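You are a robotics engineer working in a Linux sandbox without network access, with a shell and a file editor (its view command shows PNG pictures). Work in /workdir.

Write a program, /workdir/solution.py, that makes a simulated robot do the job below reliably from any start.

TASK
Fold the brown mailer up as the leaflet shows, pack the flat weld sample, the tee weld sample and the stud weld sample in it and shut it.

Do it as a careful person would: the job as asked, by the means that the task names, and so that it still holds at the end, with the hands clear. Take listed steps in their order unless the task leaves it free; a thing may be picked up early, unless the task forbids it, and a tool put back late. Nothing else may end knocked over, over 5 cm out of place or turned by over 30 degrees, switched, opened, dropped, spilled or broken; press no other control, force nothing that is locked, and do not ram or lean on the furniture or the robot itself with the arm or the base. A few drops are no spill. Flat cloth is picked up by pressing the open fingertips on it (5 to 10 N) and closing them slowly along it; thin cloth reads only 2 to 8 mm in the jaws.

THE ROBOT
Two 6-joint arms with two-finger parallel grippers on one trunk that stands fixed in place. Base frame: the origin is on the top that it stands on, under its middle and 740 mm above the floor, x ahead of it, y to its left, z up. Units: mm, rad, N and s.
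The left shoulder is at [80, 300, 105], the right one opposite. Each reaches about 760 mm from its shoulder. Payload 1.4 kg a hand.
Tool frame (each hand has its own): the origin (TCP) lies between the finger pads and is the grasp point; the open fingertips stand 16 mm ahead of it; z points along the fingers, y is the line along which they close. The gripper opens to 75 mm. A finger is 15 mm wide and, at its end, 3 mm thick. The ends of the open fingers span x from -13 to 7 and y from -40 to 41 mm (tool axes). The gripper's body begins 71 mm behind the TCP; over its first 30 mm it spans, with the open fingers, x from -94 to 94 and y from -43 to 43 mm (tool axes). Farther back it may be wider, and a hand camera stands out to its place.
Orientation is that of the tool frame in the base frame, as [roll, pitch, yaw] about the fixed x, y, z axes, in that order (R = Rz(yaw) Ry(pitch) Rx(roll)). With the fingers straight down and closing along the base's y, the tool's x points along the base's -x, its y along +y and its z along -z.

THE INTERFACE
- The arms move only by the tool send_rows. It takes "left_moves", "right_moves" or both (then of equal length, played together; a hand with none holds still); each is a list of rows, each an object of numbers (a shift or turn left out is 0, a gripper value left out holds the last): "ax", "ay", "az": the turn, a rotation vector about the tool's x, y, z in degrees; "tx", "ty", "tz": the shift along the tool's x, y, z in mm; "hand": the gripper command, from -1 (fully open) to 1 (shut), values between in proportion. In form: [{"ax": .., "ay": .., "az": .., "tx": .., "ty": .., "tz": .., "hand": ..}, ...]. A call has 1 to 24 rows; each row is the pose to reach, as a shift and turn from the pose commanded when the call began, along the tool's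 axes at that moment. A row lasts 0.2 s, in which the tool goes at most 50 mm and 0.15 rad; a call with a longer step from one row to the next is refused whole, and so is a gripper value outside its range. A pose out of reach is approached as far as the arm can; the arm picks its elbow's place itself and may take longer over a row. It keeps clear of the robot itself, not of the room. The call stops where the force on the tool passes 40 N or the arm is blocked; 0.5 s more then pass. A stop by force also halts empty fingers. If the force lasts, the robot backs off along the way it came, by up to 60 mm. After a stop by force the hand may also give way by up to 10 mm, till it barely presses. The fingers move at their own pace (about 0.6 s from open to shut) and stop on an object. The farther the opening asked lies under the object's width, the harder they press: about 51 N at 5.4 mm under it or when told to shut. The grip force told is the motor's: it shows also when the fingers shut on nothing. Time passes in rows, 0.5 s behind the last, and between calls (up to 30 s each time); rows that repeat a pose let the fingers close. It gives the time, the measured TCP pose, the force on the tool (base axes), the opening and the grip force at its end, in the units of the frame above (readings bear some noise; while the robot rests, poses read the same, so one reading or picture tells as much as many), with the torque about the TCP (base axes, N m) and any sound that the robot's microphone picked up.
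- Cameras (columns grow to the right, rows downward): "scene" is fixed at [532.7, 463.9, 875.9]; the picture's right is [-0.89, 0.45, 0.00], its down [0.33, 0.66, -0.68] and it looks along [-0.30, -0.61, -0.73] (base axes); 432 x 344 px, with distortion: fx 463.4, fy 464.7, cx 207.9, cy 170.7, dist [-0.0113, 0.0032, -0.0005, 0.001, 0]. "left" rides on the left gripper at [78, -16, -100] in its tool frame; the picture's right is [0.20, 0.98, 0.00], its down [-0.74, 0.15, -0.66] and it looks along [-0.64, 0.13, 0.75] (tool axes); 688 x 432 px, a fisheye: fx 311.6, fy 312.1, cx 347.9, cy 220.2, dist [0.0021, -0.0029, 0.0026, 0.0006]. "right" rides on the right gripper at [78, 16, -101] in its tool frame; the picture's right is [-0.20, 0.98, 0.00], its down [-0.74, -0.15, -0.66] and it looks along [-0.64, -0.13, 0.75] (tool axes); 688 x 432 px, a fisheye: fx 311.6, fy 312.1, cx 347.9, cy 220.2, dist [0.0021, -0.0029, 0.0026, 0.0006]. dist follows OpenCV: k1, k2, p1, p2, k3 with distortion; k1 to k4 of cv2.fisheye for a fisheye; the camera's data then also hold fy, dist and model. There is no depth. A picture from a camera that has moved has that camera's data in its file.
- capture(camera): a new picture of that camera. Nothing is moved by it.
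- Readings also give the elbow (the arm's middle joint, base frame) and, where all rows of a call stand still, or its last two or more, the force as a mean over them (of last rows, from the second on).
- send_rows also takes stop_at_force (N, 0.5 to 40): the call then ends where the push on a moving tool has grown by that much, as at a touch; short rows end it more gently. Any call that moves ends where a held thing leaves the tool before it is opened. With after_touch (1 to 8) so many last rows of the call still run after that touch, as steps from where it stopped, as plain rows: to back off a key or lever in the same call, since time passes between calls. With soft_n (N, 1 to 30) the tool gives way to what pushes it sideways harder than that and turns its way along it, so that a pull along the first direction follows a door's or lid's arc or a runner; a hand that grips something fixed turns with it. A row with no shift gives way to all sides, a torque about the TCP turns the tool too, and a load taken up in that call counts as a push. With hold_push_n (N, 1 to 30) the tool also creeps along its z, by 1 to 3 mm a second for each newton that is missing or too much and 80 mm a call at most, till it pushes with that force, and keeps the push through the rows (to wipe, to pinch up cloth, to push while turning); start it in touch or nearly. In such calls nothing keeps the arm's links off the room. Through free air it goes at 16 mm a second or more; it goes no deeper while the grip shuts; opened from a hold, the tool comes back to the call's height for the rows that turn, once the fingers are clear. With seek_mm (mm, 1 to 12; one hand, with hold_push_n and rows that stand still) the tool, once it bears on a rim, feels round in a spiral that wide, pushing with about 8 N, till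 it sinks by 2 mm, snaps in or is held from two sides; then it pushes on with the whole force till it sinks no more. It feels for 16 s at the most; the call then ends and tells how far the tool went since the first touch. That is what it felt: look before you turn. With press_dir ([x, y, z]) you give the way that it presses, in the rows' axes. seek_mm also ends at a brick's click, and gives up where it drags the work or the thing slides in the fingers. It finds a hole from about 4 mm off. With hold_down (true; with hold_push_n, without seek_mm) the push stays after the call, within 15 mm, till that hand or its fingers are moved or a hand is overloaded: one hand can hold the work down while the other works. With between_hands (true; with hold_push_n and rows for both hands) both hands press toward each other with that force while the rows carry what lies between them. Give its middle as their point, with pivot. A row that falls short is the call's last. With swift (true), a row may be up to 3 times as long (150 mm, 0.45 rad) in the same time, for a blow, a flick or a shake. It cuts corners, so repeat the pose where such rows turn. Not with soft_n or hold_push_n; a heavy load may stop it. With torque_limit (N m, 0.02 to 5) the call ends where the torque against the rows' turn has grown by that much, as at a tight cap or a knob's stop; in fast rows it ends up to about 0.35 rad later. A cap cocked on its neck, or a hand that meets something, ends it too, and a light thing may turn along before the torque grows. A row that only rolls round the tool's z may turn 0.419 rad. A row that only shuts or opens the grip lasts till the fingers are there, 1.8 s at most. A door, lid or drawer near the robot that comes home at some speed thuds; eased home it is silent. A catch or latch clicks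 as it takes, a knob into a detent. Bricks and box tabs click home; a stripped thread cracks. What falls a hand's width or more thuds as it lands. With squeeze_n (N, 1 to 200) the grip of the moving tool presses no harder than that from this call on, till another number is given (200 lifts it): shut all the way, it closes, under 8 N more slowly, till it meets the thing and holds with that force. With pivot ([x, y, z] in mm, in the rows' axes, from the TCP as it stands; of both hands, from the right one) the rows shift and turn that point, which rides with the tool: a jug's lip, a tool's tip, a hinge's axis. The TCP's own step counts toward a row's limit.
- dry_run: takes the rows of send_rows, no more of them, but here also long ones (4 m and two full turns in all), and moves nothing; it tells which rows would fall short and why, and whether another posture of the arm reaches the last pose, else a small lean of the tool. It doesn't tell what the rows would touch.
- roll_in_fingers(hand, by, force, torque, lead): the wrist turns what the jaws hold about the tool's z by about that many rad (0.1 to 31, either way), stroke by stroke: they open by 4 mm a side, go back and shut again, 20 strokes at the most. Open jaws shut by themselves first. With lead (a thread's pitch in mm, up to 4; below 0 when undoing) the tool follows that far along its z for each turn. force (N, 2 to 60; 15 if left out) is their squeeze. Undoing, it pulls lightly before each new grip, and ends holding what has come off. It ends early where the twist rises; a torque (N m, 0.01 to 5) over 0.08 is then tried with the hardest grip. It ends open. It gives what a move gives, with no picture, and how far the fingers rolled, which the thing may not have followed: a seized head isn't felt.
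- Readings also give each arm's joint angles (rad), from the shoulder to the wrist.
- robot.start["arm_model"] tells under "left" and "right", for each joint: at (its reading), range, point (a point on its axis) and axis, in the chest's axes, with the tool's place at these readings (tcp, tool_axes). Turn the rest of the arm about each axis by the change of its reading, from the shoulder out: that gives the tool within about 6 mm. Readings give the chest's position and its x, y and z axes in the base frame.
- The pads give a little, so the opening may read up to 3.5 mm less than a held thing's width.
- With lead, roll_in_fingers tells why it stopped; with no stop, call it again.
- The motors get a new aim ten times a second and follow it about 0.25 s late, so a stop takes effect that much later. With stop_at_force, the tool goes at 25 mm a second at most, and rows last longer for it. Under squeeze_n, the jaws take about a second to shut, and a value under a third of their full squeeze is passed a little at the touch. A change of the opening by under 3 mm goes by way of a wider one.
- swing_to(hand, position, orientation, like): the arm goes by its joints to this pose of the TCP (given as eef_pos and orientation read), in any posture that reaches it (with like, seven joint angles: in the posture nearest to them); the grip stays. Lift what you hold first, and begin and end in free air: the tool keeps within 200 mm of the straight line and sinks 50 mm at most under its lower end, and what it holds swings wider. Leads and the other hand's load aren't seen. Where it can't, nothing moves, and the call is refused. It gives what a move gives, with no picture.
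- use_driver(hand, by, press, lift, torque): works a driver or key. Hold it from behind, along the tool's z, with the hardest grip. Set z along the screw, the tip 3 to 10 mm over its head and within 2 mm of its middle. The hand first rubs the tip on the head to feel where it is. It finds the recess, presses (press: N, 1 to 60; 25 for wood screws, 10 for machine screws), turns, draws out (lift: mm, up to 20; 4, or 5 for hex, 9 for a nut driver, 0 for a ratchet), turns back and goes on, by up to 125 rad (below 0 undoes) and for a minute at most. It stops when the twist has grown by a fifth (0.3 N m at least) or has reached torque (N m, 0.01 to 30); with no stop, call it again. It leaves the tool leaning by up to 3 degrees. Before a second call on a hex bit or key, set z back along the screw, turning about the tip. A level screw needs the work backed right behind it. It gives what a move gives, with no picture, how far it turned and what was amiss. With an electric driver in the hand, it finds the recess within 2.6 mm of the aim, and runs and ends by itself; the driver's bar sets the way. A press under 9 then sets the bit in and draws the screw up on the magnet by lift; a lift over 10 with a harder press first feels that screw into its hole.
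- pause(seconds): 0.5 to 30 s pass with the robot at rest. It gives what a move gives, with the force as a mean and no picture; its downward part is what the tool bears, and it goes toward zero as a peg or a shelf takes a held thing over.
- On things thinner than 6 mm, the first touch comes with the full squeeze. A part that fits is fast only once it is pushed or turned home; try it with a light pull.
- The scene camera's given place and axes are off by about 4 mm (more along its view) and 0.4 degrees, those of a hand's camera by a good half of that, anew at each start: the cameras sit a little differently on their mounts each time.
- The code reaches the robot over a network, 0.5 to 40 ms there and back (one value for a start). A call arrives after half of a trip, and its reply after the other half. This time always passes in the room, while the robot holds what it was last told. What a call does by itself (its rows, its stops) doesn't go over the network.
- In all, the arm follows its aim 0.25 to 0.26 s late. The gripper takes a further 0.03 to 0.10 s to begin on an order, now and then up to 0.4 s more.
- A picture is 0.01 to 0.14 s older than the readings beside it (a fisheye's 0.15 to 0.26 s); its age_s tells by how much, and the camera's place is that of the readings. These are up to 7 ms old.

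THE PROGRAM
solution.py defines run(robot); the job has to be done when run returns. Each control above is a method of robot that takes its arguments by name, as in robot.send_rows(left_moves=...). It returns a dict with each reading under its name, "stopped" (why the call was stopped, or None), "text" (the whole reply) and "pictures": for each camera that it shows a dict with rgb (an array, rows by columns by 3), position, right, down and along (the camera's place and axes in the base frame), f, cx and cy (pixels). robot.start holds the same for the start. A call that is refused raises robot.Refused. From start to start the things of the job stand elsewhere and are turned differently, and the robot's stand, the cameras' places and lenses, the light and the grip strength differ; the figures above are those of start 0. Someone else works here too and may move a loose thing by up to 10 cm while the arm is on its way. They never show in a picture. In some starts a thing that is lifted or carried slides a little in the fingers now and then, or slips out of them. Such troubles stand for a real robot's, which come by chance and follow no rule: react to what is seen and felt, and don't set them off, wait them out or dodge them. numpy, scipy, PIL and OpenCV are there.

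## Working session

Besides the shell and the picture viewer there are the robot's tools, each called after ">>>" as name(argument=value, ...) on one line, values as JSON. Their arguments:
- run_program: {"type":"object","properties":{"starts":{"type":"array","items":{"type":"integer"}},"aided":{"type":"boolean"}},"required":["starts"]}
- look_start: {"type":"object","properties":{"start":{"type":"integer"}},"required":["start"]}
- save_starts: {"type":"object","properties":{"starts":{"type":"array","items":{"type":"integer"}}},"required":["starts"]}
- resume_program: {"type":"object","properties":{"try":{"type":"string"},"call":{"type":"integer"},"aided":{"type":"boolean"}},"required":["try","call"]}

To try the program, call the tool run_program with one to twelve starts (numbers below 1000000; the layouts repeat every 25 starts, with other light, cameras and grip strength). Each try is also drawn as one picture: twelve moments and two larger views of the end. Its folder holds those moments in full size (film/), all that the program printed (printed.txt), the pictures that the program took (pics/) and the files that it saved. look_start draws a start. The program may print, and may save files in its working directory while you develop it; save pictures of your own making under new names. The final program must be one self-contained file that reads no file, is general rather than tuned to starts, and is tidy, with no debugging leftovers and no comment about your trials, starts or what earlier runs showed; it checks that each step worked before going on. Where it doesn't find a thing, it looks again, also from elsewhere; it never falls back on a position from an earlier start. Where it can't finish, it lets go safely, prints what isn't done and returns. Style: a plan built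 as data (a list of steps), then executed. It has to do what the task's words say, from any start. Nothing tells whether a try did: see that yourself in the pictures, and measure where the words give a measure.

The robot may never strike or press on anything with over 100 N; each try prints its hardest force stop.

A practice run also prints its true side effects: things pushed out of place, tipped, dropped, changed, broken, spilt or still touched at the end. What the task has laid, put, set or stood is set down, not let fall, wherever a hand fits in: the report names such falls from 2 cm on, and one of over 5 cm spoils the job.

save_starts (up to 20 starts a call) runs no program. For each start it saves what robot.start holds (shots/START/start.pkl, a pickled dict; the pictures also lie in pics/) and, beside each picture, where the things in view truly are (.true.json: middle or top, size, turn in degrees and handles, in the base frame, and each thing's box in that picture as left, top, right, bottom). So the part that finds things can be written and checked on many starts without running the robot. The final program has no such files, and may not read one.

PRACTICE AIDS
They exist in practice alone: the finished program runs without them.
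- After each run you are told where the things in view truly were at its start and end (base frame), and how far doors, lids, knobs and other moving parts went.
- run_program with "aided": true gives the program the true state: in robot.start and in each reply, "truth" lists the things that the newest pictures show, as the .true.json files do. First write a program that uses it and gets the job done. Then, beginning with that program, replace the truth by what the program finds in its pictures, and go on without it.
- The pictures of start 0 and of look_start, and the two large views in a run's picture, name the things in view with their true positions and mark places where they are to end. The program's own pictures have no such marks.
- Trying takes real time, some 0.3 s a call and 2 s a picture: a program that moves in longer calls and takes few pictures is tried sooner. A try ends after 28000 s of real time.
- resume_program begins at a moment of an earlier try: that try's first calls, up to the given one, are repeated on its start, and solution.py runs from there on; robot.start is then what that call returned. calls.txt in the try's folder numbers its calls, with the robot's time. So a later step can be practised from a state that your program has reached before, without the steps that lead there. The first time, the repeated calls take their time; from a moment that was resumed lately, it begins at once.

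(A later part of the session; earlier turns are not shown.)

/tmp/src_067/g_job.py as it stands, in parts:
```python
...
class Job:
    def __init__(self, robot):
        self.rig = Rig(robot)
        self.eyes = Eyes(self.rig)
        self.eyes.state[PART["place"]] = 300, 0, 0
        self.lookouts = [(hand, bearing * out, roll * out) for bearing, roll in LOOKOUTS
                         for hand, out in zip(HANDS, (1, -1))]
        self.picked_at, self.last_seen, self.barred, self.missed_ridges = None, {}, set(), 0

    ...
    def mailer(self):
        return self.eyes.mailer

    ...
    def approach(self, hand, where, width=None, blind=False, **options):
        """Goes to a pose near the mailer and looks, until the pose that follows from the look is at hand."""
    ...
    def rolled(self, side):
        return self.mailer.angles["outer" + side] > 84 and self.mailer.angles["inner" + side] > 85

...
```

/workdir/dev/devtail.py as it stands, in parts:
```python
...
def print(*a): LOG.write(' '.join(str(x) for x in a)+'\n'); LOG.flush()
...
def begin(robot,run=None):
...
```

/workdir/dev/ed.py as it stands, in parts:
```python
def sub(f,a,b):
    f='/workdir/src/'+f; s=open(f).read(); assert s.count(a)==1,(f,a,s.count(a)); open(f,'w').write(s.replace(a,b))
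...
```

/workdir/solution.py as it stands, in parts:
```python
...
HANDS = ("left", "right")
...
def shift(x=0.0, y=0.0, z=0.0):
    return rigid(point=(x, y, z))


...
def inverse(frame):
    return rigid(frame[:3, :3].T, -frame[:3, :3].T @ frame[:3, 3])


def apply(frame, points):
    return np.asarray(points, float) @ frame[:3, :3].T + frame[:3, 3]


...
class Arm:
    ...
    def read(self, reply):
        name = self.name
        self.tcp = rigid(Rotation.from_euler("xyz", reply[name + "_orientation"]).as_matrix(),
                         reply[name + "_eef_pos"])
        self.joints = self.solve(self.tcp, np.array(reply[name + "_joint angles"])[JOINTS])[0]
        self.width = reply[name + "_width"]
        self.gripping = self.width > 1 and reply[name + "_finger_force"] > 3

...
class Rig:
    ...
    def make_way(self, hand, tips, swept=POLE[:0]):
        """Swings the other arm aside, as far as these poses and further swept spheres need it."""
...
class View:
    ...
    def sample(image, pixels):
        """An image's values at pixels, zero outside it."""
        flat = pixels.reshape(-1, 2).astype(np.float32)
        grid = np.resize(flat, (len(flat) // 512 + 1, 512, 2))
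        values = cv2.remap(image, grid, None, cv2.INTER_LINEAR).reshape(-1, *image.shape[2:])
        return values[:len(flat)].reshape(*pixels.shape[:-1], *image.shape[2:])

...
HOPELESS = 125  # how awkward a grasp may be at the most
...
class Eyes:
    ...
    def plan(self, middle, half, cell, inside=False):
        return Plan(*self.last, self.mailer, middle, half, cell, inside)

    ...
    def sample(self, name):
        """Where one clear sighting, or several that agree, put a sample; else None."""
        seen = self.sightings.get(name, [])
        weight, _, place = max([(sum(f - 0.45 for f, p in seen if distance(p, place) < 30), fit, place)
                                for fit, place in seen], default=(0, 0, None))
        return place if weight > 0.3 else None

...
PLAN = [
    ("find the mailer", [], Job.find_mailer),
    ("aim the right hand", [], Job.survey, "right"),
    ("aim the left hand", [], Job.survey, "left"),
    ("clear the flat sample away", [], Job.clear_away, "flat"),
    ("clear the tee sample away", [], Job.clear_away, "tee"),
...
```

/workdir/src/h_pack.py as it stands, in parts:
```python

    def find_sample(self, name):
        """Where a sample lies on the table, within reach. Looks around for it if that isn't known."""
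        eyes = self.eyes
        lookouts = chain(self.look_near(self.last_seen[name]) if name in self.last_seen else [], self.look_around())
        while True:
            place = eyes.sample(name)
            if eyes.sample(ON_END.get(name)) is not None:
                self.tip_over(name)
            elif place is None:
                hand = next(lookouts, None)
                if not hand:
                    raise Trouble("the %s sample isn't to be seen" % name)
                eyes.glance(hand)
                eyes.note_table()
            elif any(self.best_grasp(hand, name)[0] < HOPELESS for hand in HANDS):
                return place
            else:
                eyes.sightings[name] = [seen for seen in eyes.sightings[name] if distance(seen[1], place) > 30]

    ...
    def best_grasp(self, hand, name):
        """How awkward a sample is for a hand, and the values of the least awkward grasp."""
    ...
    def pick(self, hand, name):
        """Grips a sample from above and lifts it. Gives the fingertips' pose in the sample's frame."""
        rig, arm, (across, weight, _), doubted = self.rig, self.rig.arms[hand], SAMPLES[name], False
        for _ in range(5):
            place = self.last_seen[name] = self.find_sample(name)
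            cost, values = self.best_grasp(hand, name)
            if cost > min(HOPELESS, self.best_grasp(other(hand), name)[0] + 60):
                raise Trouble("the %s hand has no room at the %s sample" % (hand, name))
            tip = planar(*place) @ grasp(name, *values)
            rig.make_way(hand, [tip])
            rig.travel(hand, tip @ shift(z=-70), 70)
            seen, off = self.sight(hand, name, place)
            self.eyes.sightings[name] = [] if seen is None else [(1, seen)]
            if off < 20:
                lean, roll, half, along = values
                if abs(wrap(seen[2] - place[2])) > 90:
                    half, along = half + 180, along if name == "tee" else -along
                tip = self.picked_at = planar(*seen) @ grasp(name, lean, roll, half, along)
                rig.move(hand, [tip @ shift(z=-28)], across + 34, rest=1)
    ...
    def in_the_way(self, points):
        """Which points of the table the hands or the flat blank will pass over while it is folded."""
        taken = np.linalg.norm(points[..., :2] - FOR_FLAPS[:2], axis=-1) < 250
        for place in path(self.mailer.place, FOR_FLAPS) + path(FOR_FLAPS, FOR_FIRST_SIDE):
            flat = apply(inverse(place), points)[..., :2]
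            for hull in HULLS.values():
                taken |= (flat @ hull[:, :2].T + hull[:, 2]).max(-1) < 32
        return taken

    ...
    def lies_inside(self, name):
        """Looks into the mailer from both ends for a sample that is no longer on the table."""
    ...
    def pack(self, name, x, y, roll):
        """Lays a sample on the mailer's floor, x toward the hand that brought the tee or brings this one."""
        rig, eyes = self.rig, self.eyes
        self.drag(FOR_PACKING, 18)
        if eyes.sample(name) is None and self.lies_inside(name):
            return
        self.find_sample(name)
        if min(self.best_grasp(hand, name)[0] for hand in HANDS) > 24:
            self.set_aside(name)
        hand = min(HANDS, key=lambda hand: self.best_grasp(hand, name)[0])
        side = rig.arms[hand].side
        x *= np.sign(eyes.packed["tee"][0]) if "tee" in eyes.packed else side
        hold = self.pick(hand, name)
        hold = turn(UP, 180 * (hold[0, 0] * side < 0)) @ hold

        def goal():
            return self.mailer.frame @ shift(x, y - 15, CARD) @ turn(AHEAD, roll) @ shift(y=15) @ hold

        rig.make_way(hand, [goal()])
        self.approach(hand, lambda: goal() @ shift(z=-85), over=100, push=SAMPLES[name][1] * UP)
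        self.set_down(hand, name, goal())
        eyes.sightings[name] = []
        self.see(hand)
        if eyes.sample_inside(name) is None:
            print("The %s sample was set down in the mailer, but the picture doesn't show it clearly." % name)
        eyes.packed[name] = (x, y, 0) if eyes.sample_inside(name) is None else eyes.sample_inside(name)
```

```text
truly, parts that move: brown mailer front wall turns from 90 (shut) to 0 (open) degrees: 0 at the start, 0 to 147.3 on the way, 90.4 at the end; brown mailer right front ear turns from 90 (shut) to 0 (open) degrees: -0 at the start, -25.5 to 152.5 on the way, 89.4 at the end; brown mailer left front ear turns from 90 (shut) to 0 (open) degrees: -0 at the start, -25.5 to 152.8 on the way, 89.4 at the end; brown mailer right outer wall turns from 90 (shut) to 0 (open) degrees: -0 at the start, -0.2 to 90.7 on the way, 89.5 at the end; brown mailer right wall top turns from 90 (shut) to 0 (open) degrees: -0 at the start, -2.7 to 92.7 on the way, 90.3 at the end; brown mailer right inner wall turns from 90 (shut) to 0 (open) degrees: -0 at the start, -0 to 109.7 on the way, 89 at the end; brown mailer left outer wall turns from 90 (shut) to 0 (open) degrees: -0 at the start, -0.2 to 90.5 on the way, 89.5 at the end; brown mailer left wall top turns from 90 (shut) to 0 (open) degrees: -0 at the start, -2.1 to 94.8 on the way, 90.4 at the end
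Trying to clear the stud sample away: the stud sample isn't in the left hand.
The mailer is folded, packed and shut.

start 119: the program ran to its end; ended at 1480 s after 821 calls; force stops 0; side effects: none; picture: runs/067_start119/film.png
truly, at the start (base frame, mm): brown mailer middle [250.0, 147.0, 2.0], turned 122.0 degrees; flat weld sample middle [106.0, 469.0, 9.0], turned 4.0 degrees; brown mailer inside top [247.0, 145.0, 3.0], turned 122.0 degrees; tee weld sample middle [166.0, 587.0, 9.0], turned -103.0 degrees; stud weld sample middle [343.0, 540.0, 11.0], turned -14.0 degrees; brown mailer front wall middle [320.0, 190.0, 2.0], turned to 0.0 degrees (shut 90.0, open 0.0); brown mailer right front ear middle [262.0, 281.0, 2.0], turned to -0.0 degrees (shut 90.0, open 0.0); brown mailer left front ear middle [375.0, 97.0, 2.0], turned to -0.0 degrees (shut 90.0, open 0.0); brown mailer right outer wall middle [188.0, 248.0, 2.0], turned to -0.0 degrees (shut 90.0, open 0.0); brown mailer right wall top middle [170.0, 277.0, 2.0], turned to -0.0 degrees (shut 90.0, open 0.0); brown mailer right inner wall middle [153.0, 305.0, 2.0], turned to -0.0 degrees (shut 90.0, open 0.0); brown mailer left outer wall middle [312.0, 45.0, 2.0], turned to -0.0 degrees (shut 90.0, open 0.0); brown mailer left wall top middle [330.0, 17.0, 2.0], turned to -0.0 degrees (shut 90.0, open 0.0); brown mailer left inner wall middle [347.0, -12.0, 2.0], turned to -0.0 degrees (shut 90.0, open 0.0); brown mailer back wall middle [180.0, 104.0, 2.0], turned to -0.0 degrees (shut 90.0, open 0.0); brown mailer right back ear middle [125.0, 196.0, 2.0], turned to 0.0 degrees (shut 90.0, open 0.0)
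truly, at the end (base frame, mm): brown mailer middle [243.0, -1.0, 1.0], turned -74.0 degrees; flat weld sample middle [266.0, 17.0, 12.0], turned -75.0 degrees; brown mailer inside top [247.0, 0.0, 3.0], turned -74.0 degrees; tee weld sample middle [215.0, 34.0, 12.0], turned 17.0 degrees; stud weld sample middle [232.0, -26.0, 13.0], turned -74.0 degrees; brown mailer right wall top middle [267.0, -83.0, 62.0], turned to 90.8 degrees (shut 90.0, open 0.0); brown mailer right outer wall middle [268.0, -86.0, 32.0], turned to 89.5 degrees (shut 90.0, open 0.0); brown mailer left back ear middle [248.0, 89.0, 31.0], turned to 89.4 degrees (shut 90.0, open 0.0); brown mailer right inner wall middle [266.0, -79.0, 33.0], turned to 88.5 degrees (shut 90.0, open 0.0); brown mailer right lid wing middle [269.0, -73.0, 39.0], turned to 93.1 degrees (shut 90.0, open 0.0); brown mailer left wall top middle [219.0, 81.0, 62.0], turned to 91.0 degrees (shut 90.0, open 0.0); brown mailer left outer wall middle [218.0, 84.0, 32.0], turned to 89.5 degrees (shut 90.0, open 0.0); brown mailer left lid wing middle [226.0, 73.0, 39.0], turned to 92.5 degrees (shut 90.0, open 0.0); brown mailer left inner wall middle [220.0, 77.0, 33.0], turned to 88.3 degrees (shut 90.0, open 0.0); brown mailer back wall middle [294.0, 14.0, 32.0], turned to 88.1 degrees (shut 90.0, open 0.0); brown mailer lid middle [247.0, 0.0, 61.0], turned to 93.7 degrees (shut 90.0, open 0.0)
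truly, parts that move: brown mailer front wall turns from 90 (shut) to 0 (open) degrees: 0 at the start, 0 to 148.5 on the way, 88.7 at the end; brown mailer right front ear turns from 90 (shut) to 0 (open) degrees: -0 at the start, -27.8 to 151.5 on the way, 89.4 at the end; brown mailer left front ear turns from 90 (shut) to 0 (open) degrees: -0 at the start, -27.8 to 153.2 on the way, 89.4 at the end; brown mailer right outer wall turns from 90 (shut) to 0 (open) degrees: -0 at the start, -0.2 to 90.8 on the way, 89.5 at the end; brown mailer right wall top turns from 90 (shut) to 0 (open) degrees: -0 at the start, -2.6 to 92.9 on the way, 90.8 at the end; brown mailer right inner wall turns from 90 (shut) to 0 (open) degrees: -0 at the start, -0 to 108.7 on the way, 88.5 at the end; brown mailer left outer wall turns from 90 (shut) to 0 (open) degrees: -0 at the start, -0.2 to 90.5 on the way, 89.5 at the end; brown mailer left wall top turns from 90 (shut) to 0 (open) degrees: -0 at the start, -3 to 94.7 on the way, 91 at the end
The mailer is folded, packed and shut.
```

```bash
cd /workdir && python3 - <<'E'
exec(open('dev/ed.py').read())
sub('h_pack.py','''        if eyes.sample(name) is None and self.lies_inside(name):
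            return
        self.find_sample(name)
''','''        try:
            self.find_sample(name)
        except Trouble:
            if name in self.brought and self.lies_inside(name):
                return
            raise
''')
sub('h_pack.py','''        rig.make_way(hand, [goal()])
        self.approach(hand, lambda: goal() @ shift(z=-85)''','''        rig.make_way(hand, [goal()])
        self.brought.add(name)
        self.approach(hand, lambda: goal() @ shift(z=-85)''')
sub('g_job.py','        self.picked_at, self.last_seen, self.barred, self.missed_ridges = None, {}, set(), 0','        self.picked_at, self.last_seen, self.barred, self.brought, self.missed_ridges = None, {}, set(), set(), 0')
sub('h_pack.py','''        """Which points of the table the hands or the flat blank will pass over while it is folded."""
''','''        """Which points of the table the hands or the mailer will pass over while it is folded, or packed."""
        if self.rolled("+") and self.rolled("-"):
            return np.linalg.norm(points[..., :2] - self.mailer.place[:2], axis=-1) < 170
''')
sub('h_pack.py','''            elif any(self.best_grasp(hand, name)[0] < HOPELESS for hand in HANDS):
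''','''            elif not self.in_box(place) and any(self.best_grasp(hand, name)[0] < HOPELESS for hand in HANDS):
''')
sub('h_pack.py','''    def find_sample(self, name):
''','''    def in_box(self, place):
        return self.rolled("+") and (np.abs(apply(inverse(self.mailer.frame), (*place[:2], 0)))[:2] < (88, 55)).all()

    def find_sample(self, name):
''')
E
cat > /tmp/e3.py <<'E'
_p=Job.pack
def pk(s,name,*a):
    if name=='flat':
        s.eyes.sightings['flat']=[(1,(120.,130.,20.))]; print('# cost',[s.best_grasp(h,'flat') for h in HANDS])
    _p(s,name,*a)
PLAN[16:19]=[(a,b,pk,*d) for a,b,c,*d in PLAN[16:19]]
_c=Job.carry
def carry(s,h,n,f): _c(s,h,n,f); print('# carried',h,n,np.round(s.eyes.sample(n)))
Job.carry=carry
def run(robot):
    job=begin(robot); plan(job,0,19)
E
dev/mk2 < /tmp/e3.py; timeout 70 dev/fake2 8 2>&1 | grep -v route | cut -c1-200 | tail -9; cat src/[a-y]_*.py > solution.py; python3 -m py_compile solution.py; grep -n "def rolled" -A2 solution.py
```

```text
231 11 fold the second back ear t=431 pics=30 {'gap': 65, 'pole': 52, 'table': -17, 'short': 0}
251 12 fold the first front ear t=477 pics=33 {'gap': 29, 'pole': 117, 'table': 21, 'short': 0}
269 13 fold the second front ear t=516 pics=36 {'gap': 29, 'pole': 145, 'table': 21, 'short': 0}
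385 14 fold the back wall and one side t=706 pics=47 {'gap': 14, 'pole': 44, 'table': 11, 'short': 0}
481 15 fold the other side t=867 pics=54 {'gap': 17, 'pole': 49, 'table': 12, 'short': 0}
# cost [(np.float64(-0.5117216661875658), (0, 0, 180, 0)), (np.float64(1.0648522253825479), (0, 0, 180, 0))]
509 16 pack the flat sample t=911 pics=58 {'gap': 14, 'pole': 61, 'table': 32, 'short': 0}
525 17 pack the tee sample t=938 pics=60 {'gap': 169, 'pole': 106, 'table': 38, 'short': 0}
539 18 pack the stud sample t=958 pics=62 {'gap': 97, 'pole': 138, 'table': 36, 'short': 0}
1804:    def rolled(self, side):
1805-        return self.mailer.angles["outer" + side] > 84 and self.mailer.angles["inner" + side] > 85
1806-
```

View /workdir/runs/067_start108/film.png

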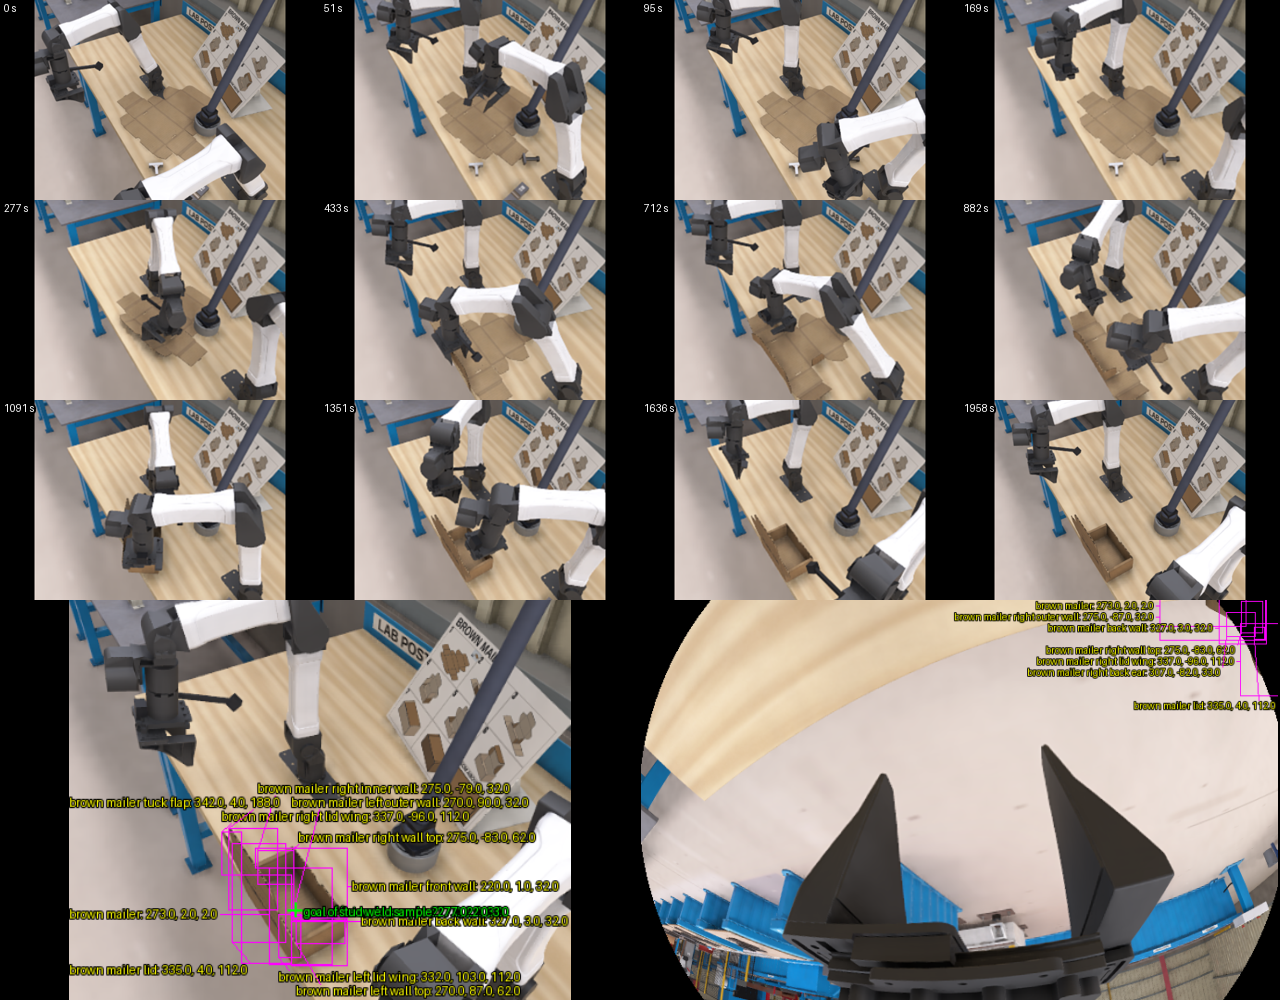

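View /workdir/runs/067_start122/film.png

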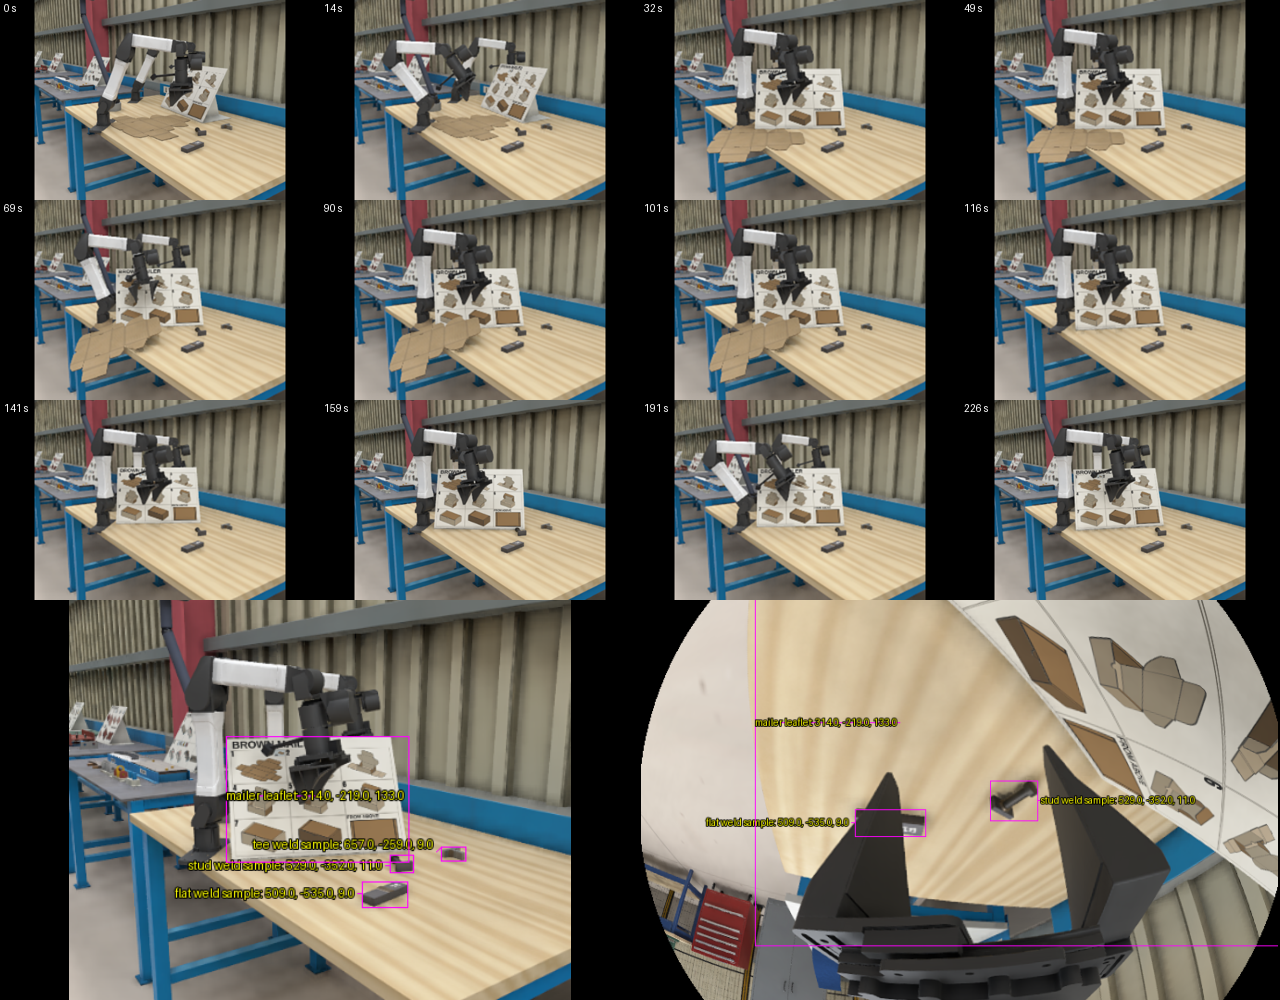

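```bash
cd /workdir && python -m py_compile solution.py && wc -l solution.py && diff /tmp/solution_067.py solution.py; nproc
```

```text
2263 solution.py
1335c1335
<         self.picked_at, self.last_seen, self.barred, self.missed_ridges = None, {}, set(), 0
---
>         self.picked_at, self.last_seen, self.barred, self.brought, self.missed_ridges = None, {}, set(), set(), 0
1842a1843,1845
>     def in_box(self, place):
>         return self.rolled("+") and (np.abs(apply(inverse(self.mailer.frame), (*place[:2], 0)))[:2] < (88, 55)).all()
> 
1857c1860
<             elif any(self.best_grasp(hand, name)[0] < HOPELESS for hand in HANDS):
---
>             elif not self.in_box(place) and any(self.best_grasp(hand, name)[0] < HOPELESS for hand in HANDS):
1954c1957,1959
<         """Which points of the table the hands or the flat blank will pass over while it is folded."""
---
>         """Which points of the table the hands or the mailer will pass over while it is folded, or packed."""
>         if self.rolled("+") and self.rolled("-"):
>             return np.linalg.norm(points[..., :2] - self.mailer.place[:2], axis=-1) < 170
2052,2054c2057,2062
<         if eyes.sample(name) is None and self.lies_inside(name):
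<             return
<         self.find_sample(name)
---
>         try:
>             self.find_sample(name)
>         except Trouble:
>             if name in self.brought and self.lies_inside(name):
>                 return
>             raise
2066a2075
>         self.brought.add(name)
2
```

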